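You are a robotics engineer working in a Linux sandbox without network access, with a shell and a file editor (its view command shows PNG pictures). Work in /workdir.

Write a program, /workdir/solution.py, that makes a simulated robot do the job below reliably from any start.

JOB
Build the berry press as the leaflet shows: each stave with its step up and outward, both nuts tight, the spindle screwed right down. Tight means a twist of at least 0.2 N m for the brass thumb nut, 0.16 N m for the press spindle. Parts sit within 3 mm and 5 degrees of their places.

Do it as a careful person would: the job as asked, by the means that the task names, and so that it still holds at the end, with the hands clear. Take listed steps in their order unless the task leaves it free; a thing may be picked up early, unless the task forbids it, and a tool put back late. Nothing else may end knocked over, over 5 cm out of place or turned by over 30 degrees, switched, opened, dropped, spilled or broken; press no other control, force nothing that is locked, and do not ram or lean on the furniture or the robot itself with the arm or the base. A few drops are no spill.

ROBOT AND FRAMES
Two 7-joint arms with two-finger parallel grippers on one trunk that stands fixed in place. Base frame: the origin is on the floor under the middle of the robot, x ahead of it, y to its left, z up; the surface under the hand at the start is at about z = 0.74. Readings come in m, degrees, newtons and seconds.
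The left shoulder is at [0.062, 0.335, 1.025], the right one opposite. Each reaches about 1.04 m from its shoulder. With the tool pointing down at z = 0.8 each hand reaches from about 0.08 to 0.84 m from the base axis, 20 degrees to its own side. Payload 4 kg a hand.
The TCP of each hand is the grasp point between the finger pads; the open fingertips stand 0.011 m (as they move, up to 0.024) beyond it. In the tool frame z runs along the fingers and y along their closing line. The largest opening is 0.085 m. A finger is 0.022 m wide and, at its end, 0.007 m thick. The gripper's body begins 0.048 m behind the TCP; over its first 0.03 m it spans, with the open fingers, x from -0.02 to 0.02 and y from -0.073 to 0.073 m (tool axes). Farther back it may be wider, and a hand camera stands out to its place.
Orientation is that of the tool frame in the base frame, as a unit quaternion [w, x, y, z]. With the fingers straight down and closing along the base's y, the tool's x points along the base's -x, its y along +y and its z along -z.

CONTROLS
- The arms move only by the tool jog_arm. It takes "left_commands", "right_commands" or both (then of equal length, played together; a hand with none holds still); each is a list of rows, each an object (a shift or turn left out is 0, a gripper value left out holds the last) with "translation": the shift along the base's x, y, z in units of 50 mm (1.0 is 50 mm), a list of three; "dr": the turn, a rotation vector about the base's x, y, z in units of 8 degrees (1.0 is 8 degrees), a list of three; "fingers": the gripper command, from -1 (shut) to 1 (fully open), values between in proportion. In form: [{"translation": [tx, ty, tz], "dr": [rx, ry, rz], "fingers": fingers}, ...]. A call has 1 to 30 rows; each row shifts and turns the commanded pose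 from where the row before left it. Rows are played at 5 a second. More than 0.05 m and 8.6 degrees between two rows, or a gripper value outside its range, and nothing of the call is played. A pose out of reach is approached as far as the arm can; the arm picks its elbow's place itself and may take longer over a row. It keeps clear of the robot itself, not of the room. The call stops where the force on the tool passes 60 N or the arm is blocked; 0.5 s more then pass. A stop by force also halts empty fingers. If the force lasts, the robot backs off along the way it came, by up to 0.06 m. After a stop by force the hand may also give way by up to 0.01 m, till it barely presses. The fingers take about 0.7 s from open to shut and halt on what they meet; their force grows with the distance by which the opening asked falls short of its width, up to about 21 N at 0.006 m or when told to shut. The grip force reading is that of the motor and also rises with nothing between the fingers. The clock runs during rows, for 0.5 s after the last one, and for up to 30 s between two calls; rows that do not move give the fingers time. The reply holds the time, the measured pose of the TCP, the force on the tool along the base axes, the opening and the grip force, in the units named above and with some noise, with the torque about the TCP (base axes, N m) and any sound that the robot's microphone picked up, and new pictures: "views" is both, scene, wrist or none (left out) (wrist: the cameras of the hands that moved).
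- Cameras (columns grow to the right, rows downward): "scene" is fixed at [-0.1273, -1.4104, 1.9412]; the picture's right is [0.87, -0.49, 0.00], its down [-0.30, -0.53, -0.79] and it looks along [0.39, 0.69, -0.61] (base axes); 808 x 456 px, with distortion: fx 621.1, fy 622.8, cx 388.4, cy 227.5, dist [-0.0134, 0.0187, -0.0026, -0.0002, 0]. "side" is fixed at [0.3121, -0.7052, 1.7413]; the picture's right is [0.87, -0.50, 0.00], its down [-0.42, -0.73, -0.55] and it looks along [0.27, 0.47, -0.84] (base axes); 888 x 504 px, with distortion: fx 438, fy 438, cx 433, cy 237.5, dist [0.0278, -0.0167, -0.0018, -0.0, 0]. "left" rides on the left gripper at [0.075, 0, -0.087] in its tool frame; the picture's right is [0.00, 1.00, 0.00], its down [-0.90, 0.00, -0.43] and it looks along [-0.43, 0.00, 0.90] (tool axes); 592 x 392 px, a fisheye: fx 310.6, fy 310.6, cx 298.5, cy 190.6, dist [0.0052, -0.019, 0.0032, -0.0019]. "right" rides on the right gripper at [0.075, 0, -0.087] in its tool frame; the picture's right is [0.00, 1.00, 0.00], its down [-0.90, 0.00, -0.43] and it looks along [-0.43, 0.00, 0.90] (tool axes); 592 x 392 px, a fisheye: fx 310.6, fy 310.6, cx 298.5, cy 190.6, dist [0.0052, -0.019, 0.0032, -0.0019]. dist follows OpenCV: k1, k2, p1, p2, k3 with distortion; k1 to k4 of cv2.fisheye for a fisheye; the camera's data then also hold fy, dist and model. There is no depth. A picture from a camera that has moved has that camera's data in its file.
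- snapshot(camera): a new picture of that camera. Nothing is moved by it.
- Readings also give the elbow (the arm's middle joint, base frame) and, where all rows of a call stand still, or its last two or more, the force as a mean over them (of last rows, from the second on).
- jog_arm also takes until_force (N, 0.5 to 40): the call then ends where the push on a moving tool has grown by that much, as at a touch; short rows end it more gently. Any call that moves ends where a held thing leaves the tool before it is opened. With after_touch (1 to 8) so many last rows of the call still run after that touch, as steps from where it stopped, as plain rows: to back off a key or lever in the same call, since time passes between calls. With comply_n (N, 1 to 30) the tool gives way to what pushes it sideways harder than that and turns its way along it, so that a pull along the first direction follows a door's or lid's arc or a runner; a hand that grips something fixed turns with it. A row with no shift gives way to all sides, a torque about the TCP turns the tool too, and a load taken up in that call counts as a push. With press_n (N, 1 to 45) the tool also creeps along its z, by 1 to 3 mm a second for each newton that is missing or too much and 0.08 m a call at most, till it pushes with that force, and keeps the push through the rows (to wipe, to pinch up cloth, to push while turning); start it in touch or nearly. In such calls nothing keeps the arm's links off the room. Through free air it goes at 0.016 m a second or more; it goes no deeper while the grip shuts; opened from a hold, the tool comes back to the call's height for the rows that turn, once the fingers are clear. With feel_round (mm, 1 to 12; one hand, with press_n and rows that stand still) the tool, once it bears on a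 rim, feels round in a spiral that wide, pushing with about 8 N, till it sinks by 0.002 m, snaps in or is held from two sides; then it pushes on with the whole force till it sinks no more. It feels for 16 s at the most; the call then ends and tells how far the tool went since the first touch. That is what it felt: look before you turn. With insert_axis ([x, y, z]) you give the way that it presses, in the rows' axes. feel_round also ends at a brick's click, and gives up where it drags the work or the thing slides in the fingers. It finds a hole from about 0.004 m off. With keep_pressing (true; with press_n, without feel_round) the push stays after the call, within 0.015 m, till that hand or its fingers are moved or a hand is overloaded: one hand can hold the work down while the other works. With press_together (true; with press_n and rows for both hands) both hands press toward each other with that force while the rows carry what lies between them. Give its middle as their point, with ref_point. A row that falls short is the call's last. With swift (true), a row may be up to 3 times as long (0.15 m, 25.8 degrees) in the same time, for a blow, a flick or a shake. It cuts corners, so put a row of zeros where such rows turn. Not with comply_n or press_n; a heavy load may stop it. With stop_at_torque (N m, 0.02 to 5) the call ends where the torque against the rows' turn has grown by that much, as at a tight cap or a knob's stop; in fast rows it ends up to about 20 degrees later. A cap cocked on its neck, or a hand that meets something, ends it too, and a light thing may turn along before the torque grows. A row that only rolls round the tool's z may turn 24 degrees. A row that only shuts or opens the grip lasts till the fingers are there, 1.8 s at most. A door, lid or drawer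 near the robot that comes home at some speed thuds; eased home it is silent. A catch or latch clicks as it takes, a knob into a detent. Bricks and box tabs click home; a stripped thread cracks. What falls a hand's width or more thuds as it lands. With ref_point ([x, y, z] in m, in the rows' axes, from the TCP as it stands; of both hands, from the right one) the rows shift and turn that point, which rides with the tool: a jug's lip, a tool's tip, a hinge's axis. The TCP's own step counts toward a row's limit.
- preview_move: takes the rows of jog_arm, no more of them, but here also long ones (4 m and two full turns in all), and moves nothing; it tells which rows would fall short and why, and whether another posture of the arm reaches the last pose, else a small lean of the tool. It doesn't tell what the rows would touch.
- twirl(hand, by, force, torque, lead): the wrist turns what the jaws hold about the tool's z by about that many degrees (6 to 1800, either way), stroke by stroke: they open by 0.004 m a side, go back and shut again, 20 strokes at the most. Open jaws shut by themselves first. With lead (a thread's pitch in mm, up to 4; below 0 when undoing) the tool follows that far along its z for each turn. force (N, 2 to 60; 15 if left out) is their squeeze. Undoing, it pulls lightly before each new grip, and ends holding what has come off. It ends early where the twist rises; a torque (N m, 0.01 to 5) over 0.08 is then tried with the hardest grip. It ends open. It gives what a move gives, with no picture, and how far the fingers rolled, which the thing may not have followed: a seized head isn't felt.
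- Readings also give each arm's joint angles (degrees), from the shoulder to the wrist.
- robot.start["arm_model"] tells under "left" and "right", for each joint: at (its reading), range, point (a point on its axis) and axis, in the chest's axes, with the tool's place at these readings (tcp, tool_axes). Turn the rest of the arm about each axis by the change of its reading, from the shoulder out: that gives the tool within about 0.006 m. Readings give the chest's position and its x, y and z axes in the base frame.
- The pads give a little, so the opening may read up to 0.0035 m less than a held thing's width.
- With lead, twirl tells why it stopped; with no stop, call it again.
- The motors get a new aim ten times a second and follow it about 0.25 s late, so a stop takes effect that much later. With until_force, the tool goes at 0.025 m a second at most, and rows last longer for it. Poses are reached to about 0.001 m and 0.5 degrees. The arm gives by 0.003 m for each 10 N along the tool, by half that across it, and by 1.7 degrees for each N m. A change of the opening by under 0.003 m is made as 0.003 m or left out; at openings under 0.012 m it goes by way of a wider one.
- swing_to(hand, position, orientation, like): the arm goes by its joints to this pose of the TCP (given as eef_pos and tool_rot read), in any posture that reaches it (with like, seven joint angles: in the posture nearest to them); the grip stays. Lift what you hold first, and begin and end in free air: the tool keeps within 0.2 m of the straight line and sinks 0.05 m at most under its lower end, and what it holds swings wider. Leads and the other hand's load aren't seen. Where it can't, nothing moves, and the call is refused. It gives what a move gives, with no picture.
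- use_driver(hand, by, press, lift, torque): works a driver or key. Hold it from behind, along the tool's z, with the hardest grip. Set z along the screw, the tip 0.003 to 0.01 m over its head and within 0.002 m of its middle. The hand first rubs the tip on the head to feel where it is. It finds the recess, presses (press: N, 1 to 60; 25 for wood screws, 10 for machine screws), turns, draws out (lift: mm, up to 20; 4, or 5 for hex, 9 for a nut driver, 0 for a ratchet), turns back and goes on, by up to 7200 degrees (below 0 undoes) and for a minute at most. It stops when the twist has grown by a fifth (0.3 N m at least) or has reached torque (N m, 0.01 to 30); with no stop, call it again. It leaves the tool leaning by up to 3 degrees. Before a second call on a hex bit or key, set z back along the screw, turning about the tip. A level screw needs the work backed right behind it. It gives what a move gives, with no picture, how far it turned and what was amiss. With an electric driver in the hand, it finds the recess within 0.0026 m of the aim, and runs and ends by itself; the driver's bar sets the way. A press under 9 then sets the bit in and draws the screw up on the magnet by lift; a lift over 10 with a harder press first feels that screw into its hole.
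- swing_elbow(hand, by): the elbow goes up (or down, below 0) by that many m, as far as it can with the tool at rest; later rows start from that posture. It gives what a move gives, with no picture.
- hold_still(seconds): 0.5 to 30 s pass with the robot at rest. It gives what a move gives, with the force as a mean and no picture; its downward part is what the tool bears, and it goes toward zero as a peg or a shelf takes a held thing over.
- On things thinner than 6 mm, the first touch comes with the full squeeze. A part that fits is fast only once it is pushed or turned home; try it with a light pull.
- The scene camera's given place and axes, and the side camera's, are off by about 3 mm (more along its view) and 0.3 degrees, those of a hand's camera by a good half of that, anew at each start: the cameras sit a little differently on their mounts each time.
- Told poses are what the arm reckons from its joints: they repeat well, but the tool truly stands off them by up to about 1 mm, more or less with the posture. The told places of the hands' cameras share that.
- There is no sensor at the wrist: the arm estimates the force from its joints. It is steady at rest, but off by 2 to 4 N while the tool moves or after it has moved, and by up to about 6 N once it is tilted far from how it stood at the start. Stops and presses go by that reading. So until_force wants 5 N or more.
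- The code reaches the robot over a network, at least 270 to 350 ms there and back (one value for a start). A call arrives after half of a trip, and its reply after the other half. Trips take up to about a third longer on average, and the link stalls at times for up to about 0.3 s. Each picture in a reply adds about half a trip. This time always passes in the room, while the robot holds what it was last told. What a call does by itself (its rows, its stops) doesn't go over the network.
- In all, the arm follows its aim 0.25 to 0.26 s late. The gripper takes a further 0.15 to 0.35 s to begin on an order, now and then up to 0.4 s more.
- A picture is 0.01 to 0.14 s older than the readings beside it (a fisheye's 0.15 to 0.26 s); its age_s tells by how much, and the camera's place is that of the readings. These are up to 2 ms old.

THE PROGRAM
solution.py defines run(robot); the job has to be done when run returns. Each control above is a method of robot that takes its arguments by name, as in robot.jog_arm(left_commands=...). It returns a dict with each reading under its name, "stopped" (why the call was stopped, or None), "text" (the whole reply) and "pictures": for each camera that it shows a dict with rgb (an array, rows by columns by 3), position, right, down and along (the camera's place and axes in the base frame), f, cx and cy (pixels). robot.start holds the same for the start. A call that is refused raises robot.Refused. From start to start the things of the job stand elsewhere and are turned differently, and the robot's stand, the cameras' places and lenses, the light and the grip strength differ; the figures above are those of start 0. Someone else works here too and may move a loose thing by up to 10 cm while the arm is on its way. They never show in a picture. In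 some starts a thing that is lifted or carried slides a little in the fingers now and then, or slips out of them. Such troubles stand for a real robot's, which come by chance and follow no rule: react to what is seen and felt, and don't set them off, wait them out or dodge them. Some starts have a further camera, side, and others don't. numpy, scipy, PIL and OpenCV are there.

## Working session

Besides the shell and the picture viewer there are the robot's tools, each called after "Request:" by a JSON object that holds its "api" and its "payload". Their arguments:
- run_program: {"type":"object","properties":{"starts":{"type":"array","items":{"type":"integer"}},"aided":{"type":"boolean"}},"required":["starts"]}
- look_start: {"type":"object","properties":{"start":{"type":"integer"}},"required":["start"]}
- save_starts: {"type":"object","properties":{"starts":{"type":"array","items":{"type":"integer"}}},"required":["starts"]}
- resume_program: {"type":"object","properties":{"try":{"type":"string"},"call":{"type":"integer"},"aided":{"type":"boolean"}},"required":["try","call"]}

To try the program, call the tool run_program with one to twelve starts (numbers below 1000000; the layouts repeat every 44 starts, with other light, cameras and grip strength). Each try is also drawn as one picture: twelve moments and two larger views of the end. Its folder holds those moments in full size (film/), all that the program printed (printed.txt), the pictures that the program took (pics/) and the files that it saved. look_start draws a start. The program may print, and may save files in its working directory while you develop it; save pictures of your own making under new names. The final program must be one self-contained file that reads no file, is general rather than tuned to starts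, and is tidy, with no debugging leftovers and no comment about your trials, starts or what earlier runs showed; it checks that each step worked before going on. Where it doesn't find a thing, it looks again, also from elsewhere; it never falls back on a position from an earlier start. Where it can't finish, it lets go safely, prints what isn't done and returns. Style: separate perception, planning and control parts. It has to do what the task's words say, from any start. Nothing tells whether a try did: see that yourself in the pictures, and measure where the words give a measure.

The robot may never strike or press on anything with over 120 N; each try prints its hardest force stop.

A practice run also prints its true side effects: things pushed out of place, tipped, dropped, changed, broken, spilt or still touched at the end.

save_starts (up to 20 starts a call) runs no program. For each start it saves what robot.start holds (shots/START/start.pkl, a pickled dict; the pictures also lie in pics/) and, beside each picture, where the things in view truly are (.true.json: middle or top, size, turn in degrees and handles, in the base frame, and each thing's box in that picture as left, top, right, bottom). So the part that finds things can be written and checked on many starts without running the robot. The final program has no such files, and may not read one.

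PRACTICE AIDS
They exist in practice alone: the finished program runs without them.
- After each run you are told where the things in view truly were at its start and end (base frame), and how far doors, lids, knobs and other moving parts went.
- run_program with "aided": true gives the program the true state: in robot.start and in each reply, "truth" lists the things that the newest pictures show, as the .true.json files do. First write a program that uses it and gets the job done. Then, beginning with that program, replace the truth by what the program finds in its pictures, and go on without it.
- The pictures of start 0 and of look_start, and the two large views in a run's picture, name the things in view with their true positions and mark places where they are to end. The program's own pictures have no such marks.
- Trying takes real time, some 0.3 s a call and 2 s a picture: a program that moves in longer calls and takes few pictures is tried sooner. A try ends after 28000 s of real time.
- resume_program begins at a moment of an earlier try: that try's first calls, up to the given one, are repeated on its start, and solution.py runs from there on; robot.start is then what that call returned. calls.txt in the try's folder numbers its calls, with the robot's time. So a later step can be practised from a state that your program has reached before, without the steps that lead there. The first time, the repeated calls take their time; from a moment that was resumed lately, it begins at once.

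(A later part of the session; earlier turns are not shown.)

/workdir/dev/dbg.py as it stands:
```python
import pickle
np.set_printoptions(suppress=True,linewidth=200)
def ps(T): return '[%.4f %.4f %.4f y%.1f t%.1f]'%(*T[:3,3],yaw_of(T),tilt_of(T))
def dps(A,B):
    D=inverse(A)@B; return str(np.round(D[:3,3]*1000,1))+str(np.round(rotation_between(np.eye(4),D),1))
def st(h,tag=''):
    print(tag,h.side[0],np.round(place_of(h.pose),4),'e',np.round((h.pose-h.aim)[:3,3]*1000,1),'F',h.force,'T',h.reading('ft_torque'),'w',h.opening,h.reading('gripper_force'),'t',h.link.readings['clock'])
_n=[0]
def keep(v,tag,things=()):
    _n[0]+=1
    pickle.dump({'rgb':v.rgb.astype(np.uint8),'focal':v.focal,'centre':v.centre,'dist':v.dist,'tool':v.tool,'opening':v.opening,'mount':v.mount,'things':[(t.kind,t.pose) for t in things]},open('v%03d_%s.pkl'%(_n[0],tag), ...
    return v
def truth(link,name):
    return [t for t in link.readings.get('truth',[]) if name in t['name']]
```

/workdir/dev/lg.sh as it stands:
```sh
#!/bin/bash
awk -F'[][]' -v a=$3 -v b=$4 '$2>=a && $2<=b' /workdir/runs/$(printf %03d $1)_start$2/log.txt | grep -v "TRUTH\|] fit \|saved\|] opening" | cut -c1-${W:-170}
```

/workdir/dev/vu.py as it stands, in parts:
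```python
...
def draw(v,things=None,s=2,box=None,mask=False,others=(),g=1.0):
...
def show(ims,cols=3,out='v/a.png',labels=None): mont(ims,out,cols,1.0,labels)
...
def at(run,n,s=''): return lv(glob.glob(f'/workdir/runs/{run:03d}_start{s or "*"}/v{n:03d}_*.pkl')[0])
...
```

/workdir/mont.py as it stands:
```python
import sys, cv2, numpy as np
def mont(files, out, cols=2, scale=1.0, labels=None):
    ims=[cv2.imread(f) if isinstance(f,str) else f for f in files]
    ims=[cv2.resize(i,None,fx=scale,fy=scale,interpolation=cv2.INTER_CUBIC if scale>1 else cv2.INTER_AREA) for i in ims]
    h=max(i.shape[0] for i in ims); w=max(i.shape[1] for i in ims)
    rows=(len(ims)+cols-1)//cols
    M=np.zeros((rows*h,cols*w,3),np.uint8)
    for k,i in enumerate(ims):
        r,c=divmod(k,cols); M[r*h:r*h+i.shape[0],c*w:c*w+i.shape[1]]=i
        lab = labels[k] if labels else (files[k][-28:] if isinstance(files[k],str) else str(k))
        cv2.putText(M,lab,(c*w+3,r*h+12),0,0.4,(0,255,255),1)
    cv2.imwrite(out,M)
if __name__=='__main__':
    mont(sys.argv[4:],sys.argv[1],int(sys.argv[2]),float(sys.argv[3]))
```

```bash
cd /workdir; echo 22; dev/lg.sh 63 22 55 125;  dev/lg.sh 63 22 660 900
```

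```text
22
[60] locate base 2 [-2.   0.3  0. ][0.  0.  0.1] 0.76 966 <measure
[60] plan_move pan [0.6807 0.1184 0.7400 y-178.4 t0.0] -> ('left', '[0.5570 0.4650 0.7400 y120.0 t0.0]')
[63] locate pan 1 [0.2 1.  0. ][0.  0.  0.1] 1.00 72 <measure
[68] settle 4 [ 0.9 -0.4  0.8] [ 0.2  0.1 -0.7] [-0.4 -0.1 -0.7]
[69] touch [ 10.4   3.7 -19.1] False went -19.6 [0.6784 0.1164 0.7717 y19.7 t150.1] [-2.2  0.3  0.5]
[69] grip pan left miss [ 0.  -0.3 -1.2] [0.6780 0.1165 0.7722 y19.7 t150.0] lean30
[72] locate_held pan 1 [ 0.2  0.4 -5.4][ 0.5 -1.4  0. ] 1.00 72 <measure_load
[74] locate_held pan 1 [ 0.3  0.2 -0.3][ 0.2 -0.6 -0. ] 1.00 72 <measure_load
[77] touch [ -0.  -0. -25.] True went -14.4 [0.5573 0.4649 0.7404 y119.9 t0.3] [-0.1 -0.6 -1.3]
[79] plan_move beam [0.4995 -0.1292 0.7400 y100.8 t0.0] -> ('right', '[0.4730 -0.2910 0.7400 y90.0 t0.0]')
[84] locate beam 1 [-0.   1.1  0. ][ 0.   0.  -0.2] 0.79 389 <measure
[89] settle 4 [ 0.3 -0.1  0.7] [-0.2  0.5  0.3] [-0.7  0.3 -0.4]
[91] touch [  0.   0. -22.] True went -4.9 [0.4944 -0.1045 0.7833 y100.5 t179.6] [-0.8 -0.8  1.7]
[92] TROUBLE the fingers met something on the way to the beam < go place_base set_aside take reach_for
[93] touch [0. 0. 0.] False went 0.0 [0.2398 0.5001 1.0804 y44.9 t179.7] [-1.   0.2  1.7]
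[94] touch [0. 0. 0.] False went 0.1 [0.4936 -0.1050 0.8335 y100.6 t179.7] [-0.6  0.7  0.4]
[118] survey beam[0.4824 -0.1970 0.7400 y100.3 t0.0] MISSING []
[118] == step 1 placing the base
[124] locate base 2 [-0.1 -0.   0. ][ 0.  0. -0.] 0.77 965 <measure
[124] plan_move post [0.5902 0.0026 0.7400 y3.9 t0.0] -> ('left', '[0.4730 0.2130 0.7400 y0.0 t0.0]')
[660] presence post 0.56
[660] == step 18 the beam
[665] locate base 2 [0.1 0.5 0. ][0.  0.  0.1] 0.70 640 <measure
[668] locate beam 1 [ 2.1 -0.9  0. ][0. 0. 0.] 0.76 368 <measure
[673] settle 4 [-1.4 -0.2 -0.5] [-0.2  0.4  0. ] [0.4 0.5 0.1]
[674] touch [  0.   0. -22.] False went -22.1 [0.4740 -0.2890 0.7658 y90.3 t179.8] [0.1 1.3 1.8]
[674] grip beam right miss [ 0.1 -0.1 -0.1] [0.4743 -0.2884 0.7660 y90.0 t180.0] lean0
[677] locate_held beam 1 [-1.7 -0.3 -1.8][ 0.2 -0.3 -0.2] 0.93 402 <measure_load
[678] STOP jog_arm stopped in row 9 (right hand): the held thing left the tool; the commanded pose is now the measured one
[678] SOUND ['heard: thud']
[678] TROUBLE the right hand stopped in row 9 (right hand): the held thing left the tool; the commanded pose is now the measured one < go fit_beam line_up travel move
[679] touch [0. 0. 0.] False went -0.1 [0.2401 0.5003 1.0803 y45.0 t179.9] [-2.  -1.6  1. ]
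[680] touch [0. 0. 0.] False went 0.2 [0.4994 -0.1732 0.9685 y93.6 t0.3] [-1.4 -0.2  1.5]
[705] survey  MISSING ['beam']
[705] hunt beam 10 [0.4851 -0.2294 0.7553 y93.1 t7.4] mid [ 0.486 -0.231  0.766] 8s
[714] hunt beam 13 [0.4862 -0.2318 0.7793 y-86.9 t165.5] mid [ 0.484 -0.231  0.769] 10s
[714] == step 18 the beam
[714] plan_move beam [0.4862 -0.2318 0.7793 y-86.9 t165.5] -> ('right', '[0.5780 -0.2070 0.7620 y180.0 t180.0]')
[717] locate beam 1 [-18.   -2.3   1.7][ 0.  -0.   0.1] 0.52 372 <measure
[720] settle 2 [-0.6 -0.4 -1. ] [ 0.3 -0.   0.3] [0.2 0.3 0.3]
[721] touch [ -5.    2.3 -21.3] False went -21.8 [0.4866 -0.1895 0.7858 y92.8 t165.4] [-0.2  1.4  1.5]
[721] grip beam right miss [-0.1 -0.2 -0.2] [0.4868 -0.1890 0.7863 y93.0 t165.4] lean15
[724] locate_held beam 1 [-0.4 -0.4  5.6][-0.3 -2.   0. ] 0.81 270 <measure_load
[726] locate_held beam 1 [0.  0.  0.7][-0.  -0.7 -0. ] 0.83 270 <measure_load
[729] touch [ -0.  -0. -25.] True went -16.3 [0.5787 -0.2069 0.7609 y180.0 t179.8] [-0.7  0.8 -0.7]
[731] plan_move beam [0.5780 -0.2070 0.7620 y180.0 t180.0] -> ('left', '[0.5360 0.4020 0.7620 y-120.0 t180.0]')
[735] locate beam 1 [ 3.9 -0.5  0. ][-0.   0.  -0.3] 0.78 371 <measure
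[740] settle 4 [ 0.5 -1.3  0.7] [ 0.2  0.  -0.2] [ 0.3 -0.1  0.3]
[741] touch [  5.7   0.  -21.3] False went -21.5 [0.5450 -0.2080 0.7675 y0.3 t165.2] [-3.  -0.8  1. ]
[741] grip beam left miss [ 0.4 -0.3 -0.4] [0.5449 -0.2077 0.7683 y0.3 t165.0] lean15
[744] locate_held beam 1 [ 0.  -0.4  1.1][-0.1 -0.5  0.1] 0.94 262 <measure_load
[746] locate_held beam 1 [-0.1  0.1  0.7][0.  1.1 0.1] 0.95 260 <measure_load
[749] touch [ -0.  -0. -25.] True went -16.2 [0.5363 0.4024 0.7601 y-119.8 t179.5] [-2.9  0.2 -1.5]
[751] plan_move beam [0.5360 0.4020 0.7620 y-120.0 t180.0] -> ('left', '[0.5360 0.4020 0.7620 y-120.0 t180.0]')
[754] locate beam 1 [ 1.3 -0.4  0. ][ 0.  0. -0.] 0.78 379 <measure
[755] settle 0 [ 0.  -0.2  0.6] [ 0.  -0.2  0.6] [0. 0. 0.]
[756] touch [  0.   0. -22.] False went -22.3 [0.5481 0.4219 0.7662 y59.9 t179.6] [-0.4 -0.5  1.7]
[756] grip beam left miss [-0.1 -0.4  0.3] [0.5482 0.4223 0.7659 y60.0 t180.0] lean0
[759] locate_held beam 1 [ 0.1 -0.3  1.5][-0.1 -0.5  0.1] 0.85 267 <measure_load
[761] STOP jog_arm stopped in row 1 (left hand): the held thing left the tool; the commanded pose is now the measured one
[761] TROUBLE the beam has slipped out of the fingers < fit_beam obtain set_aside set_down measure_load
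[762] touch [0. 0. 0.] False went 0.0 [0.2398 -0.4994 1.0807 y-44.9 t179.9] [-0.7  1.1  1. ]
[763] touch [0. 0. 0.] False went 0.1 [0.5359 0.4017 0.7971 y-119.9 t179.7] [-0.9  0.7  1. ]
[789] survey  MISSING ['beam']
[789] hunt beam 10 [0.5282 0.3923 0.7400 y-119.4 t0.0] mid [0.528 0.392 0.751] 10s
[800] hunt beam 13 [0.5292 0.3920 0.7400 y60.4 t0.0] mid [0.529 0.392 0.751] 12s
[800] == step 18 the beam
[805] locate base 2 [-0.  -1.5  0. ][ 0.   0.  -0.2] 0.74 619 <measure
[808] locate beam 1 [ 0.8 -0.2  0. ][0.  0.  0.1] 0.80 364 <measure
[809] settle 0 [ 0.1 -0.3  0.4] [ 0.1 -0.3  0.4] [0. 0. 0.]
[810] touch [  0.   0. -22.] False went -22.5 [0.5297 0.3925 0.7658 y60.4 t179.9] [-2.   0.2  0.7]
[810] grip beam left miss [-0.  -0.1 -0.1] [0.5297 0.3926 0.7659 y60.5 t180.0] lean0
[813] STOP jog_arm stopped in row 1 (left hand): the held thing left the tool; the commanded pose is now the measured one
[813] TROUBLE the beam has slipped out of the fingers < go fit_beam obtain take measure_load
[814] touch [0. 0. 0.] False went 0.0 [0.2402 -0.4996 1.0798 y-45.0 t179.7] [0.3 1.5 2.6]
[815] touch [0. 0. 0.] False went 0.0 [0.5291 0.3925 0.7696 y60.4 t0.1] [-2.3 -0.1  0.9]
[840] survey  MISSING ['beam']
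[840] hunt beam 10 [0.5357 0.3897 0.7400 y61.1 t0.0] mid [0.536 0.39  0.751] 4s
[850] hunt beam 13 [0.5368 0.3892 0.7400 y61.2 t0.0] mid [0.537 0.389 0.751] 13s
[850] == step 18 the beam
[855] locate base 2 [-0.  -0.3  0. ][0. 0. 0.] 0.75 621 <measure
[858] locate beam 1 [-0.  -0.2  0. ][ 0.   0.  -0.1] 0.75 364 <measure
[861] settle 2 [-0.2  0.8 -0.2] [-0.3  0.1  0.1] [-0.3 -0.8  0. ]
[862] touch [  0.   0. -22.] False went -22.6 [0.5358 0.3888 0.7654 y-118.8 t179.9] [-1.7 -1.   0.7]
[862] grip beam left miss [-1.2 -0.2 -0.5] [0.5366 0.3882 0.7660 y-119.0 t180.0] lean0
[865] locate_held beam 1 [ 2.2  0.5 -2.4][ 0.   0.4 -0.1] 0.91 404 <measure_load
[867] locate_held beam 1 [-0.4 -0.2  0.3][-0.2  0.3  0. ] 0.85 405 <measure_load
[867] locate base 1 [0.1 1.6 0. ][ 0.   0.  -0.1] 0.89 245 <line_up
[871] settle 3 [0.  1.2 0.2] [-0.1  0.2 -0.6] [-0.3 -1.3  0. ]
[872] locate_held beam 1 [-0.1 -0.1  0.1][-0.2 -0.1  0. ] 0.86 403 <measure_load
[874] touch [-0. -0. -9.] True went -4.5 [0.5393 0.0178 0.9302 y98.6 t0.3] [-0.6 -0.3 -1.2]
[875] locate_held beam 1 [-0.1 -0.   0.1][-0.3  0.6  0.1] 0.88 403 <measure_load
[881] settle 4 [ 0.3  0.9 -0.1] [ 0.5 -0.4 -0.5] [ 0.2 -1.1  0.3]
[882] locate_held beam 1 [-0. -0.  0.][-0.1 -0.  -0. ] 0.88 403 <measure_load
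[884] touch [-0. -0. -9.] True went -4.6 [0.5395 0.0180 0.9304 y98.7 t0.1] [-3.4  0.1 -2.2]
[885] locate_held beam 1 [-0.  0.  0.][0.1 0.5 0. ] 0.88 401 <measure_load
[891] settle 4 [ 0.3  1.5 -0.6] [ 0.1  0.1 -0.5] [ 0.2 -1.3  0.3]
[892] locate_held beam 1 [ 0.   0.  -0.1][0. 0. 0.] 0.89 401 <measure_load
[894] touch [-0. -0. -9.] True went -4.2 [0.5409 0.0179 0.9304 y98.7 t0.1] [-1.6 -0.1 -0.4]
[895] locate_held beam 1 [-0.1  0.   0. ][0.  0.5 0. ] 0.90 401 <measure_load
```

```bash
cd /workdir; dev/lg.sh 63 29 200 232;  dev/lg.sh 63 29 715 900; grep "^\[50[3-7]\]" runs/063_start27/log.txt | grep -v TRUTH | cut -c1-250
```

```text
[200] locate base 2 [-0.8  0.5  0. ][ 0.   0.  -0.2] 0.80 947 <measure
[203] locate pan 1 [-0.4 -0.1  0. ][ 0.   0.  -0.2] 1.00 72 <measure
[208] settle 4 [-0.9 -0.1 -0.2] [-0.2  0.2  0.4] [0.8 0.1 0.3]
[209] touch [ -7.9  -7.7 -19.1] False went -19.1 [0.5683 0.2161 0.7733 y44.0 t150.3] [ 0.3 -1.3  0.7]
[209] grip pan left miss [-0.1 -0.1  0.4] [0.5692 0.2163 0.7733 y44.1 t150.0] lean30
[212] locate_held pan 1 [0.3 0.3 0.4][-0.1 -0.   0.2] 0.89 72 <measure_load
[215] locate_held pan 1 [0.1 0.  0.1][ 0.1 -0.   0. ] 1.00 72 <measure_load
[215] locate base 1 [-0.8  0.4  0. ][0.  0.  0.8] 0.87 448 <line_up
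[220] settle 4 [-0.9  0.3  0.1] [-0.1  0.5 -0.5] [ 1.  -0.5  0.5]
[222] touch [ -0.  -0. -13.] False went -10.3 [0.4900 -0.0610 0.7722 y150.7 t0.2] [-1.1  1.1  3.9]
[224] touch [ -0.   -0.  -10.2] True went 0.0 [0.4899 -0.0605 0.7722 y150.7 t0.2] [-0.5  0.2 -1.7]
[226] touch [ -0.   -0.  -10.2] True went 0.0 [0.4902 -0.0605 0.7722 y150.7 t0.3] [-0.7  1.2 -2.7]
[228] touch [ -0.   -0.  -10.2] True went 0.1 [0.4900 -0.0605 0.7723 y150.7 t0.3] [-0.3 -0.1 -2.4]
[228] TROUBLE the pan does not go all the way down < persist go fit_pan insert bottom_out
[229] touch [0. 0. 0.] False went 0.0 [0.2396 -0.4999 1.0804 y-44.9 t179.9] [ 1.8 -1.2 -0.9]
[230] touch [  0.   0. 120.] False went 120.0 [0.4903 -0.0599 0.8923 y150.7 t0.3] [-0.1  0.4 -4.3]
[715] locate_hanging beam 2 [ 2.8  0.6 38.9][ 1.4 -0.   0.2] 0.84 662 <drop_in
[719] touch [ -0.  -0. -30.] False went -23.9 [0.5239 0.0042 0.9776 y35.7 t179.6] [-1.3 -1.6  9. ]
[725] locate_hanging beam 2 [ 2.9  0.4 38.9][1.  0.  0.2] 0.84 660 <drop_in
[729] touch [ -0.  -0. -30.] True went -24.7 [0.4568 -0.1191 0.9777 y28.0 t179.6] [ 0.7 -1.2 -0.2]
[737] locate_hanging beam 2 [ 2.5  0.7 38.8][ 0.9 -0.   0.2] 0.85 659 <drop_in
[740] touch [ -0.  -0. -30.] False went -24.7 [0.5248 0.0039 0.9778 y35.6 t179.5] [-1.2 -3.2  9.2]
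[746] locate_hanging beam 2 [ 2.8  0.7 39. ][0.9 0.  0.2] 0.83 659 <drop_in
[750] touch [ -0.  -0. -30.] True went -24.1 [0.4578 -0.1189 0.9779 y28.2 t179.8] [ 0.1 -0.1  1.1]
[753] TROUBLE the beam does not go all the way down < persist persist go fit_beam drop_in
[754] touch [0. 0. 0.] False went 0.0 [0.2400 0.4999 1.0795 y44.9 t179.9] [-0.2 -0.1  0.1]
[755] touch [ 0.  0. 20.] False went 21.1 [0.4581 -0.1185 1.0222 y28.0 t179.7] [ 0.1 -0.3 -0.5]
[780] survey  MISSING ['beam']
[780] hunt beam 10 [0.4921 -0.0582 0.9312 y61.8 t2.1] mid [ 0.492 -0.058  0.942] 9s
[789] hunt beam 13 [0.4928 -0.0577 0.9528 y61.8 t178.7] mid [ 0.493 -0.058  0.942] 5s
[789] == step 18 the beam
[789] plan_move beam [0.4928 -0.0577 0.9528 y61.8 t178.7] -> ('left', '[0.4940 0.2550 0.7620 y180.0 t180.0]')
[794] locate beam 1 [ 0.2  0.5 -0. ][0.  0.  0.2] 0.83 369 <measure
[795] settle 0 [-0.1  0.1  0.4] [-0.1  0.1  0.4] [0. 0. 0.]
[796] touch [ -0.5   0.2 -22. ] False went -22.6 [0.4934 -0.0579 0.9565 y-118.3 t178.6] [-0.2 -0.1  1.8]
[796] grip beam left miss [ 0.  -0.1 -0.2] [0.4934 -0.0579 0.9567 y-118.4 t178.7] lean1
[799] locate_held beam 1 [0.  0.1 0.2][ 0.  -0.2  0.1] 0.97 260 <measure_load
[801] locate_held beam 1 [-0.1  0.1  0. ][0.  0.4 0.1] 0.92 261 <measure_load
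[804] touch [ -0.  -0. -25.] True went -16.2 [0.4944 0.2545 0.7609 y179.6 t179.7] [-0.8 -1.  -2.8]
[806] plan_move beam [0.4940 0.2550 0.7620 y180.0 t180.0] -> ('left', '[0.4940 0.2550 0.7620 y180.0 t180.0]')
[809] locate beam 1 [-0.7 -0.6  0. ][0.  0.  0.3] 0.64 386 <measure
[814] settle 4 [ 0.1 -0.6 -0.5] [-0.3 -0.5  0.1] [-0.7  0.1  0.5]
[815] touch [  0.  -0. -22.] False went -21.7 [0.5187 0.2538 0.7663 y-0.2 t179.7] [ 1.3 -0.2  1.7]
[815] grip beam left miss [-1.  -0.5  0.4] [0.5190 0.2544 0.7664 y-0.3 t180.0] lean0
[818] locate_held beam 1 [-0.   0.6  1.5][ 0.1 -0.1  0.3] 0.98 265 <measure_load
[820] locate_held beam 1 [ 0.  -0.   0.2][ 0.  -0.1 -0. ] 0.95 265 <measure_load
[823] touch [ -0.  -0. -25.] True went -15.9 [0.4947 0.2545 0.7605 y-180.0 t180.0] [ 0.9  0.6 -3.4]
[825] plan_move beam [0.4940 0.2550 0.7620 y180.0 t180.0] -> ('left', '[0.4940 0.2550 0.7620 y180.0 t180.0]')
[828] locate beam 1 [-1.4 -0.9  0. ][-0.   0.  -0.1] 0.74 368 <measure
[833] settle 4 [ 0.1 -1.3 -0.2] [0.4 0.7 0.7] [-0.2  1.3  0.4]
[834] touch [  0.   0. -22.] False went -23.4 [0.4953 0.2545 0.7652 y-0.0 t179.8] [-0.7 -1.7  1.8]
[834] grip beam left miss [-0.1  0.4 -0.7] [0.4952 0.2555 0.7663 y0.1 t180.0] lean0
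[837] locate_held beam 1 [-0.   0.3  1.2][0.1 0.3 0. ] 0.94 266 <measure_load
[839] locate_held beam 1 [ 0. -0. -0.][-0.  -0.1 -0. ] 0.96 265 <measure_load
[842] touch [ -0.  -0. -25.] True went -15.7 [0.4947 0.2542 0.7611 y179.9 t179.8] [-0.4 -0.4 -1.3]
[844] plan_move beam [0.4940 0.2550 0.7620 y180.0 t180.0] -> ('left', '[0.4940 0.2550 0.7620 y180.0 t180.0]')
[847] locate beam 1 [-0.5 -0.9  0. ][0.  0.  0.3] 0.76 350 <measure
[852] settle 4 [ 0.1 -0.6 -0.1] [-0.3  0.3  0.1] [-0.6  0.8 -0.2]
[853] touch [  0.  -0. -22.] False went -22.3 [0.4688 0.2542 0.7657 y-0.1 t179.9] [-0.1  0.9  1.6]
[853] grip beam left miss [-0.7 -0.  -0.2] [0.4688 0.2549 0.7657 y-0.3 t180.0] lean0
[856] locate_held beam 1 [-0.1  0.3  1.1][ 0.   0.8 -0.1] 0.99 264 <measure_load
[858] locate_held beam 1 [0.  0.  0.1][ 0.  -0.1  0. ] 1.00 265 <measure_load
[861] touch [ -0.  -0. -25.] True went -14.8 [0.4947 0.2540 0.7614 y-179.9 t179.8] [-0.1  0.8 -2.4]
[863] plan_move beam [0.4940 0.2550 0.7620 y180.0 t180.0] -> ('left', '[0.4940 0.2550 0.7620 y180.0 t180.0]')
[866] locate beam 1 [-2.  -0.6  0. ][0.  0.  0.1] 0.68 380 <measure
[868] settle 1 [ 0.7 -1.1  0.2] [-0.   0.1  0.1] [-0.6  1.  -0.1]
[869] touch [ -5.7   0.  -21.3] False went -21.8 [0.5247 0.2542 0.7675 y0.0 t164.9] [ 0.7 -0.7  0.8]
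[869] grip beam left miss [-0.8 -0.2 -0.4] [0.5249 0.2553 0.7678 y-0.1 t165.0] lean15
[872] locate_held beam 1 [-0.   0.3  0.7][ 0.   0.2 -0. ] 1.00 257 <measure_load
[874] locate_held beam 1 [-0.  -0.  -0.1][-0.  0. -0.] 1.00 256 <measure_load
[877] touch [ -0.  -0. -25.] True went -15.2 [0.4943 0.2537 0.7615 y180.0 t179.7] [ 0.5 -1.3  0.7]
[879] plan_move beam [0.4940 0.2550 0.7620 y180.0 t180.0] -> ('left', '[0.4940 0.2550 0.7620 y180.0 t180.0]')
[882] locate beam 1 [-0.2 -1.   0. ][0.  0.  0.2] 0.80 332 <measure
[886] settle 3 [-0.1 -1.5  0.6] [-0.2  0.   0. ] [-0.5  1.3 -0.1]
[887] touch [ -5.7   0.  -21.3] False went -21.5 [0.4979 0.2536 0.7677 y-0.1 t165.1] [ 0.7 -0.4  1.6]
[887] grip beam left miss [-0.9 -0.4 -0.2] [0.4983 0.2552 0.7679 y-0.2 t165.0] lean15
[889] STOP jog_arm stopped in row 3 (left hand): the held thing left the tool; the commanded pose is now the measured one
[889] TROUBLE the left hand stopped in row 3 (left hand): the held thing left the tool; the commanded pose is now the measured one < fit_beam obtain set_aside take move
[890] touch [0. 0. 0.] False went 0.0 [0.2400 -0.5000 1.0797 y-45.0 t179.8] [ 0.6 -0.8  0.6]
[891] touch [0. 0. 0.] False went 0.0 [0.4947 0.2543 0.7924 y179.9 t179.7] [-0.4 -0.2 -2.2]
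[503] locate_held post 1 [-0.4 -0.8 -0. ][ 0.3 -0.6  0. ] 0.36 122 <measure_load
[505] TROUBLE the left hand falls short of its aim < seat <lambda> line_up travel move
[506] touch [0. 0. 0.] False went 0.3 [0.2394 -0.5000 1.0805 y-44.6 t180.0] [1.  3.  0.6]
[507] touch [ 0.  0. 20.] False went 5.4 [0.4809 -0.0981 0.9606 y-87.8 t0.6] [-0.5 -0.5 -2.4]
```

```bash
cd /workdir; cat dev/h/full.py; cat dev/h/common.py
```

```text
import traceback
RESUME=None; LAST=99; FIRST=[0]
fit_pose=_fit
def _wrap(name):
    f=globals()[name]
    def g(thing,views,*a,**k):
        r=f(thing,views,*a,**k); log(name,thing.kind,len(views),dps(thing.pose,r.pose),'%.2f'%r.support,r.count,'<'+sys._getframe(1).f_code.co_name); return r
    globals()[name]=g
import sys
for _n_ in ('locate','locate_held','locate_on_axis','locate_hanging'): _wrap(_n_)
_pr=presence
def presence(t,*a):
    r=_pr(t,*a); log('presence',t.kind,'%.2f'%r); return r
_cal=calibrate_mount
def calibrate_mount(*a):
    m,p=_cal(*a); log('mount',dps(np.eye(4),m),ps(p)); return m,p
_take=Worker.close_on
_lr=locate_rack
def locate_rack(rack,views):
    log('rack',len(views),['%.2f'%fit_outline(filled_rack(rack.pose@frame(yaw=t),STAVE_FACES),views,ON_TABLE,(),None,NEAR).support for t in (0,180)]); r=_lr(rack,views); log('rack',dps(rack.pose,r.pose)); return r
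_se=Hand.settle
def settle(self,target,point=(0,0,0),*a,**k):
    c=CALLS[0]; a0=self.aim; m0=apply(self.pose,point)-apply(target,point); _se(self,target,point,*a,**k)
    log('settle',CALLS[0]-c,np.round(1000*m0,1),np.round(1000*(apply(self.pose,point)-apply(target,point)),1),np.round(1000*(apply(self.aim,point)-apply(a0,point)),1))
Hand.settle=settle
def close_on(self,hand,name,grip):
    log('grip',name,hand.side,'miss',np.round(1000*(place_of(hand.pose)-place_of(self.scene[name].pose@grip.pose)),1),ps(hand.aim),'lean%.0f'%(180-tilt_of(hand.aim))); _take(self,hand,name,grip); log('opening',hand.opening)
Worker.close_on=close_on
_tw=Hand.twirl
def twirl(self,by,*a):
    r=_tw(self,by,*a); log('twirl',round(by),r,{k:v for k,v in brief(self.link.readings).items()}); return r
Hand.twirl=twirl
_ts=Hand.twist
def twist(self):
    r=_ts(self); log('twist',r); return r
Hand.twist=twist
_up=Scene.update
def update(self,survey):
    old={n:t.pose for n,t in self.things.items()}; _up(self,survey)
    log('survey',' '.join('%s%s'%(n,ps(t.pose)) for n,t in self.things.items() if (n not in old and 'stave' not in n) or (n in old and gap(old[n],t.pose)>0.001)),'MISSING',[n for n in LOOSE if n not in self.things])
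Scene.update=update
_ti=Trouble.__init__
def _init(self,*a):
    Exception.__init__(self,*a)
    if sys._getframe(2).f_code.co_name!='low_route': log('TROUBLE',*a,'<',' '.join(f.name for f in traceback.extract_stack()[-6:-1]))
Trouble.__init__=_init
_pe=Job.persist
def persist(self,step):
    global ATTEMPTS
    ATTEMPTS=globals().get('TRIES',8); return _pe(self,step)
Job.persist=persist
_ji=Job.__init__
def _jinit(self,robot):
    _ji(self,robot); JOB[0]=self
    if RESUME:
        restore(self,*RESUME)
        if RESUME[1][0]!='r': FIRST[0]=int(RESUME[1])+1
        else:
            for l in open('/workdir/runs/%s/log.txt'%RESUME[0]):
                if '== step' in l: FIRST[0]=int(l.split()[3])
                if 'saved %s '%RESUME[1] in l: break
Job.__init__=_jinit
_steps=Job.steps
def _mk(job,k,title,step):
    def go():
        log('== step',k,title); step(); truths(job); save(job,str(k))
    return go
def _jsteps(self):
    return [(t,_mk(self,k,t,s)) for k,(t,s) in enumerate(_steps(self)) if (not RESUME or k>=FIRST[0]) and k<=LAST]
Job.steps=_jsteps

def truths(job):
    if 'truth' not in job.link.robot.start: return
    T=job.link.call('snapshot',camera='scene').get('truth',[])
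    log('TRUTH',[(t['name'],t.get('centre'),t.get('yaw'),t.get('tilt')) for t in T])
_hf=Hunt.find
def hfind(self):
    t0=time.time(); r=_hf(self); log('hunt',self.kind,len(self.views),'NONE' if r is None else ps(r.pose)+' mid '+str(np.round(middle_of(r),3)),'%.0fs'%(time.time()-t0)); return r
Hunt.find=hfind
_pm=plan_move
def plan_move(thing,*a):
    r=_pm(thing,*a); log('plan_move',thing.kind,ps(thing.pose),'->',r and (r[0],ps(r[2]))); return r
_pd=plan_drag
def plan_drag(thing,*a):
    r=_pd(thing,*a); log('plan_drag',r[0],ps(r[1]),np.round(r[2],3)); return r
_sv=Worker.survey
def survey(self):
    _sv(self)
    if self.surveys>1: truths(self); save(self,'r%d'%self.surveys)
Worker.survey=survey
import time,os
def tb(link,*names):
    r=link.call('snapshot',camera='scene')
    print([(t['centre'],t['yaw'],t['tilt']) for t in r.get('truth',[]) if any(n in t['name'] for n in names)])
def view_pose(point,yaw,h,back=0.03):
    return tool_pose(np.array([point[0],point[1],h])-back*heading(yaw),yaw)
CALLS=[0]; JOB=[None]; LOG=open('log.txt','w'); T0=time.time()
def log(*a): print('[%d]'%CALLS[0],*a,file=LOG,flush=True)
def say(*a): print('[%d]'%CALLS[0],*a); log(*a)
_call=Link.call
def call(self,control,**k):
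    CALLS[0]+=1
    r=_call(self,control,**k)
    if r.get('stopped') and 'as much as was asked' not in r['stopped']: log('STOP',control,r['stopped'])
    if r.get('sound') or 'sound' in r['text'] or 'heard' in r['text']: log('SOUND',[l for l in r['text'].split('\n') if 'sound' in l or 'heard' in l])
    return r
Link.call=call
_look=Hand.look
def look(self):
    v=_look(self); j=JOB[0]; _n[0]=CALLS[0]-1
    keep(v,self.side[0],(j.scene.others()+[h.carried if h is not self else h.load.at(v.tool@h.load.pose) for h in j.hands.values() if h.load]) if j else [])
    return v
Hand.look=look
_fit=fit_pose
def fit_pose(thing,views,*a,**k):
    f=_fit(thing,views,*a,**k); log('fit',thing.kind,dps(thing.pose,f.pose),'%.2f'%f.support,f.count); return f
_touch=Hand.touch
def touch(self,way,*a,**k):
    z=self.pose[2,3]; r=_touch(self,way,*a,**k); log('touch',np.round(np.array(way)*1000,1),r,'went %.1f'%(1000*(self.pose[2,3]-z)),ps(self.carried.pose) if self.load else ps(self.pose),self.force); return r
Hand.touch=touch
def save(job,tag):
    d=dict(calls=CALLS[0],things={n:(t.kind,t.pose) for n,t in job.scene.things.items()},
           hands={s:dict(aim=h.aim,mount=h.mount,load=h.load and (h.load.kind,h.load.pose),name=h.load_name,grip=h.grip and h.grip.__dict__) for s,h in job.hands.items()},
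           scene={k:v for k,v in job.scene.__dict__.items() if k!='things'},
           job={k:v for k,v in job.__dict__.items() if k not in('link','hands','scene')})
    pickle.dump(d,open('s_%s.pkl'%tag,'wb')); log('saved',tag,'clock',job.link.readings['clock'],'real %.0f'%(time.time()-T0))
def restore(job,run,tag):
    import glob
    d=pickle.load(open('/workdir/runs/%s/s_%s.pkl'%(run,tag),'rb')); CALLS[0]=d['calls']; JOB[0]=job
    job.scene.things={n:Thing(k,p) for n,(k,p) in d['things'].items()}; job.scene.__dict__.update(d['scene']); job.__dict__.update(d['job'])
    for s,e in d['hands'].items():
        h=job.hands[s]; h.aim,h.mount,h.load_name=e['aim'],e['mount'],e['name']; h.load=e['load'] and Thing(*e['load'])
        if e['grip']: h.grip=Grip.__new__(Grip); h.grip.__dict__.update(e['grip'])
def held_fit(job,hand,free=(0.002,0.002,0.002,3,3,3),z=0.012):
    v=hand.look()
    t=hand.load.at(v.tool@hand.load.pose)
    f=fit_outline(t,[v],free,job.scene.others(),CONTRAST.get(t.kind),(8,4,3,2),v.tool@frame((0,0,z)))
    return v,f
def txt(r): say(r['text'][:r['text'].find('clock')] if 'clock' in r['text'] else r['text'], r.get('stopped'))
def brief(r): return {k:v for k,v in r.items() if k not in('text','pictures','truth') and not k.startswith(('left','right','chest'))}
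def nutz(hand,base,y,guess):
    v=hand.look()
    n=Thing('nut',base.pose@frame((0,y,ROD_TOP+guess)),[Tube(0.0128,(0.001,0.0135),'brass')])
    f=fit_outline(n,[v],(0.0003,0.0003,0.006,0,0,0),(),None,(8,5,3,2)); z=f.pose[2,3]-TABLE_Z-ROD_TOP; say('nut z %.1f %.2f'%(z*1000,f.support)); return z
def spfit(job,hands,guess,free=(0.001,0.001,0.005,2,2,8)):
    vs=[h.look() for h in hands]
    f=fit_outline(Thing('spindle',guess),vs,free,job.scene.others('spindle'),None,(10,6,4,3,2)); say('spindle',ps(f.pose),'%.2f'%f.support); return f.pose
```

```bash
cd /workdir; dev/lg.sh 63 29 232 300 | head -50;  dev/lg.sh 63 29 680 715; cd dev; cat > /tmp/e1.py <<'E'
from vu import *
ims=[]
ns=[int(os.path.basename(f)[1:4]) for f in sorted(glob.glob('runs/063_start29/v*.pkl')) if os.path.basename(f)[4]=='_']
print([n for n in ns if 200<n<240 or 690<n<800])
for n in (203,212,215,232):
    v=at(63,n,29); ims.append(draw(v,[t for t in v.things if t.kind in('pan','base')],1.5))
show(ims,2)
E
PYTHONPATH=$PYTHONPATH:. python3 /tmp/e1.py
```

```text
[233] locate_held pan 1 [ 0.3  0.1 -3.8][-0.  -0.1 -0.2] 1.00 72 <measure_load
[235] touch [ -0.  -0. -70.] True went -59.5 [0.5575 0.2126 0.7404 y-59.8 t0.2] [-2.5 -1.3 -2.8]
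[262] survey  MISSING []
[262] == step 2 the pan
[267] locate base 2 [-0.  -0.5  0. ][0.  0.  0.3] 0.83 927 <measure
[270] locate pan 1 [ 0.1 -0.6  0. ][0.  0.  1.1] 1.00 72 <measure
[271] settle 0 [ 0.  -0.   0.5] [ 0.  -0.   0.5] [0. 0. 0.]
[272] touch [ -2.3  10.7 -19.1] False went -20.2 [0.5576 0.2106 0.7723 y102.3 t149.9] [ 0.9 -1.2  1.3]
[272] grip pan right miss [-0.1  0.1 -0.6] [0.5577 0.2105 0.7729 y102.3 t150.0] lean30
[275] locate_held pan 1 [0.7 0.  0.3][-0.1 -0.   0.1] 1.00 72 <measure_load
[278] locate_held pan 1 [-0. -0. -0.][-0.1  0.2  0. ] 1.00 72 <measure_load
[278] locate base 1 [0.6 0.7 0. ][0. 0. 0.] 0.88 439 <line_up
[281] settle 2 [0.1 0.4 0.7] [ 0.2 -0.   0.3] [-0.3 -0.3  0. ]
[282] touch [ -0.  -0. -13.] False went -13.5 [0.4905 -0.0604 0.7699 y151.4 t0.1] [ 1.1  0.  -2.7]
[284] touch [-0.  -0.  -7.9] True went -1.9 [0.4905 -0.0599 0.7680 y151.4 t0.2] [-0.7 -0.8 -1.9]
[287] presence pan 1.00
[292] locate base 2 [0.2 0.2 0. ][0. 0. 0.] 0.82 1071 <measure
[292] locate pan 2 [-0.4 -0.7  0. ][0.  0.  0.1] 1.00 144 <measure
[292] == step 3 checking the cameras
[682] presence post 0.61
[682] == step 18 the beam
[688] locate base 2 [ 0.5 -0.2  0. ][ 0.   0.  -0.1] 0.70 649 <measure
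[691] locate beam 1 [3.4 0.4 0. ][0.  0.  0.1] 0.80 367 <measure
[694] settle 2 [-0.5  0.9 -0.7] [ 0.2 -0.3 -0.1] [ 0.3 -0.6  0.4]
[695] touch [  0.   0. -22.] False went -22.0 [0.3887 -0.5044 0.7658 y-89.9 t179.9] [ 0.1 -1.4  0.8]
[695] grip beam right miss [-0.7  0.  -0.1] [0.3897 -0.5050 0.7663 y-89.9 t180.0] lean0
[698] locate_held beam 1 [-3.2 -0.3 -1.5][ 0.  -0.4  0.1] 0.93 399 <measure_load
[700] locate_held beam 1 [-0.2  0.1 -0.6][ 0.1 -0.5  0. ] 0.85 399 <measure_load
[700] locate base 1 [0.5 1.1 0. ][0. 0. 0.] 0.89 248 <line_up
[702] settle 1 [-0.1 -0.5 -0.4] [-0.  -0.2  0. ] [0.1 0.5 0.2]
[703] locate_held beam 1 [0.  0.1 0.1][ 0.2  0.  -0. ] 0.85 399 <measure_load
[705] touch [-0. -0. -9.] False went -5.3 [0.4908 -0.0594 0.9298 y61.7 t0.6] [ 1.4 -0.3  2.4]
[706] locate_held beam 1 [ 0.1 -0.1  0.1][-0.1 -0.4 -0. ] 0.86 400 <measure_load
[708] touch [-0. -0. -7.] True went 0.1 [0.4904 -0.0597 0.9299 y61.5 t1.0] [-0.8 -2.3 -2. ]
[715] locate_hanging beam 2 [ 2.8  0.6 38.9][ 1.4 -0.   0.2] 0.84 662 <drop_in
[203, 212, 215, 233, 691, 698, 700, 703, 706, 713, 715, 723, 725, 735, 737, 744, 746, 759, 761, 763, 765, 767, 772, 774, 776, 778, 780, 783, 786, 789, 794, 799]Traceback (most recent call last):
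  File "/tmp/e1.py", line 6, in <module>
    v=at(63,n,29); ims.append(draw(v,[t for t in v.things if t.kind in('pan','base')],1.5))
  File "/workdir/dev/vu.py", line 69, in at
    def at(run,n,s=''): return lv(glob.glob(f'/workdir/runs/{run:03d}_start{s or "*"}/v{n:03d}_*.pkl')[0])
                                  ~~~~~~~~~~~~~~~~~~~~~~~~~~~~~~~~~~~~~~~~~~~~~~~~~~~~~~~~~~~~~~~~~~~~^^^
IndexError: list index out of range
```

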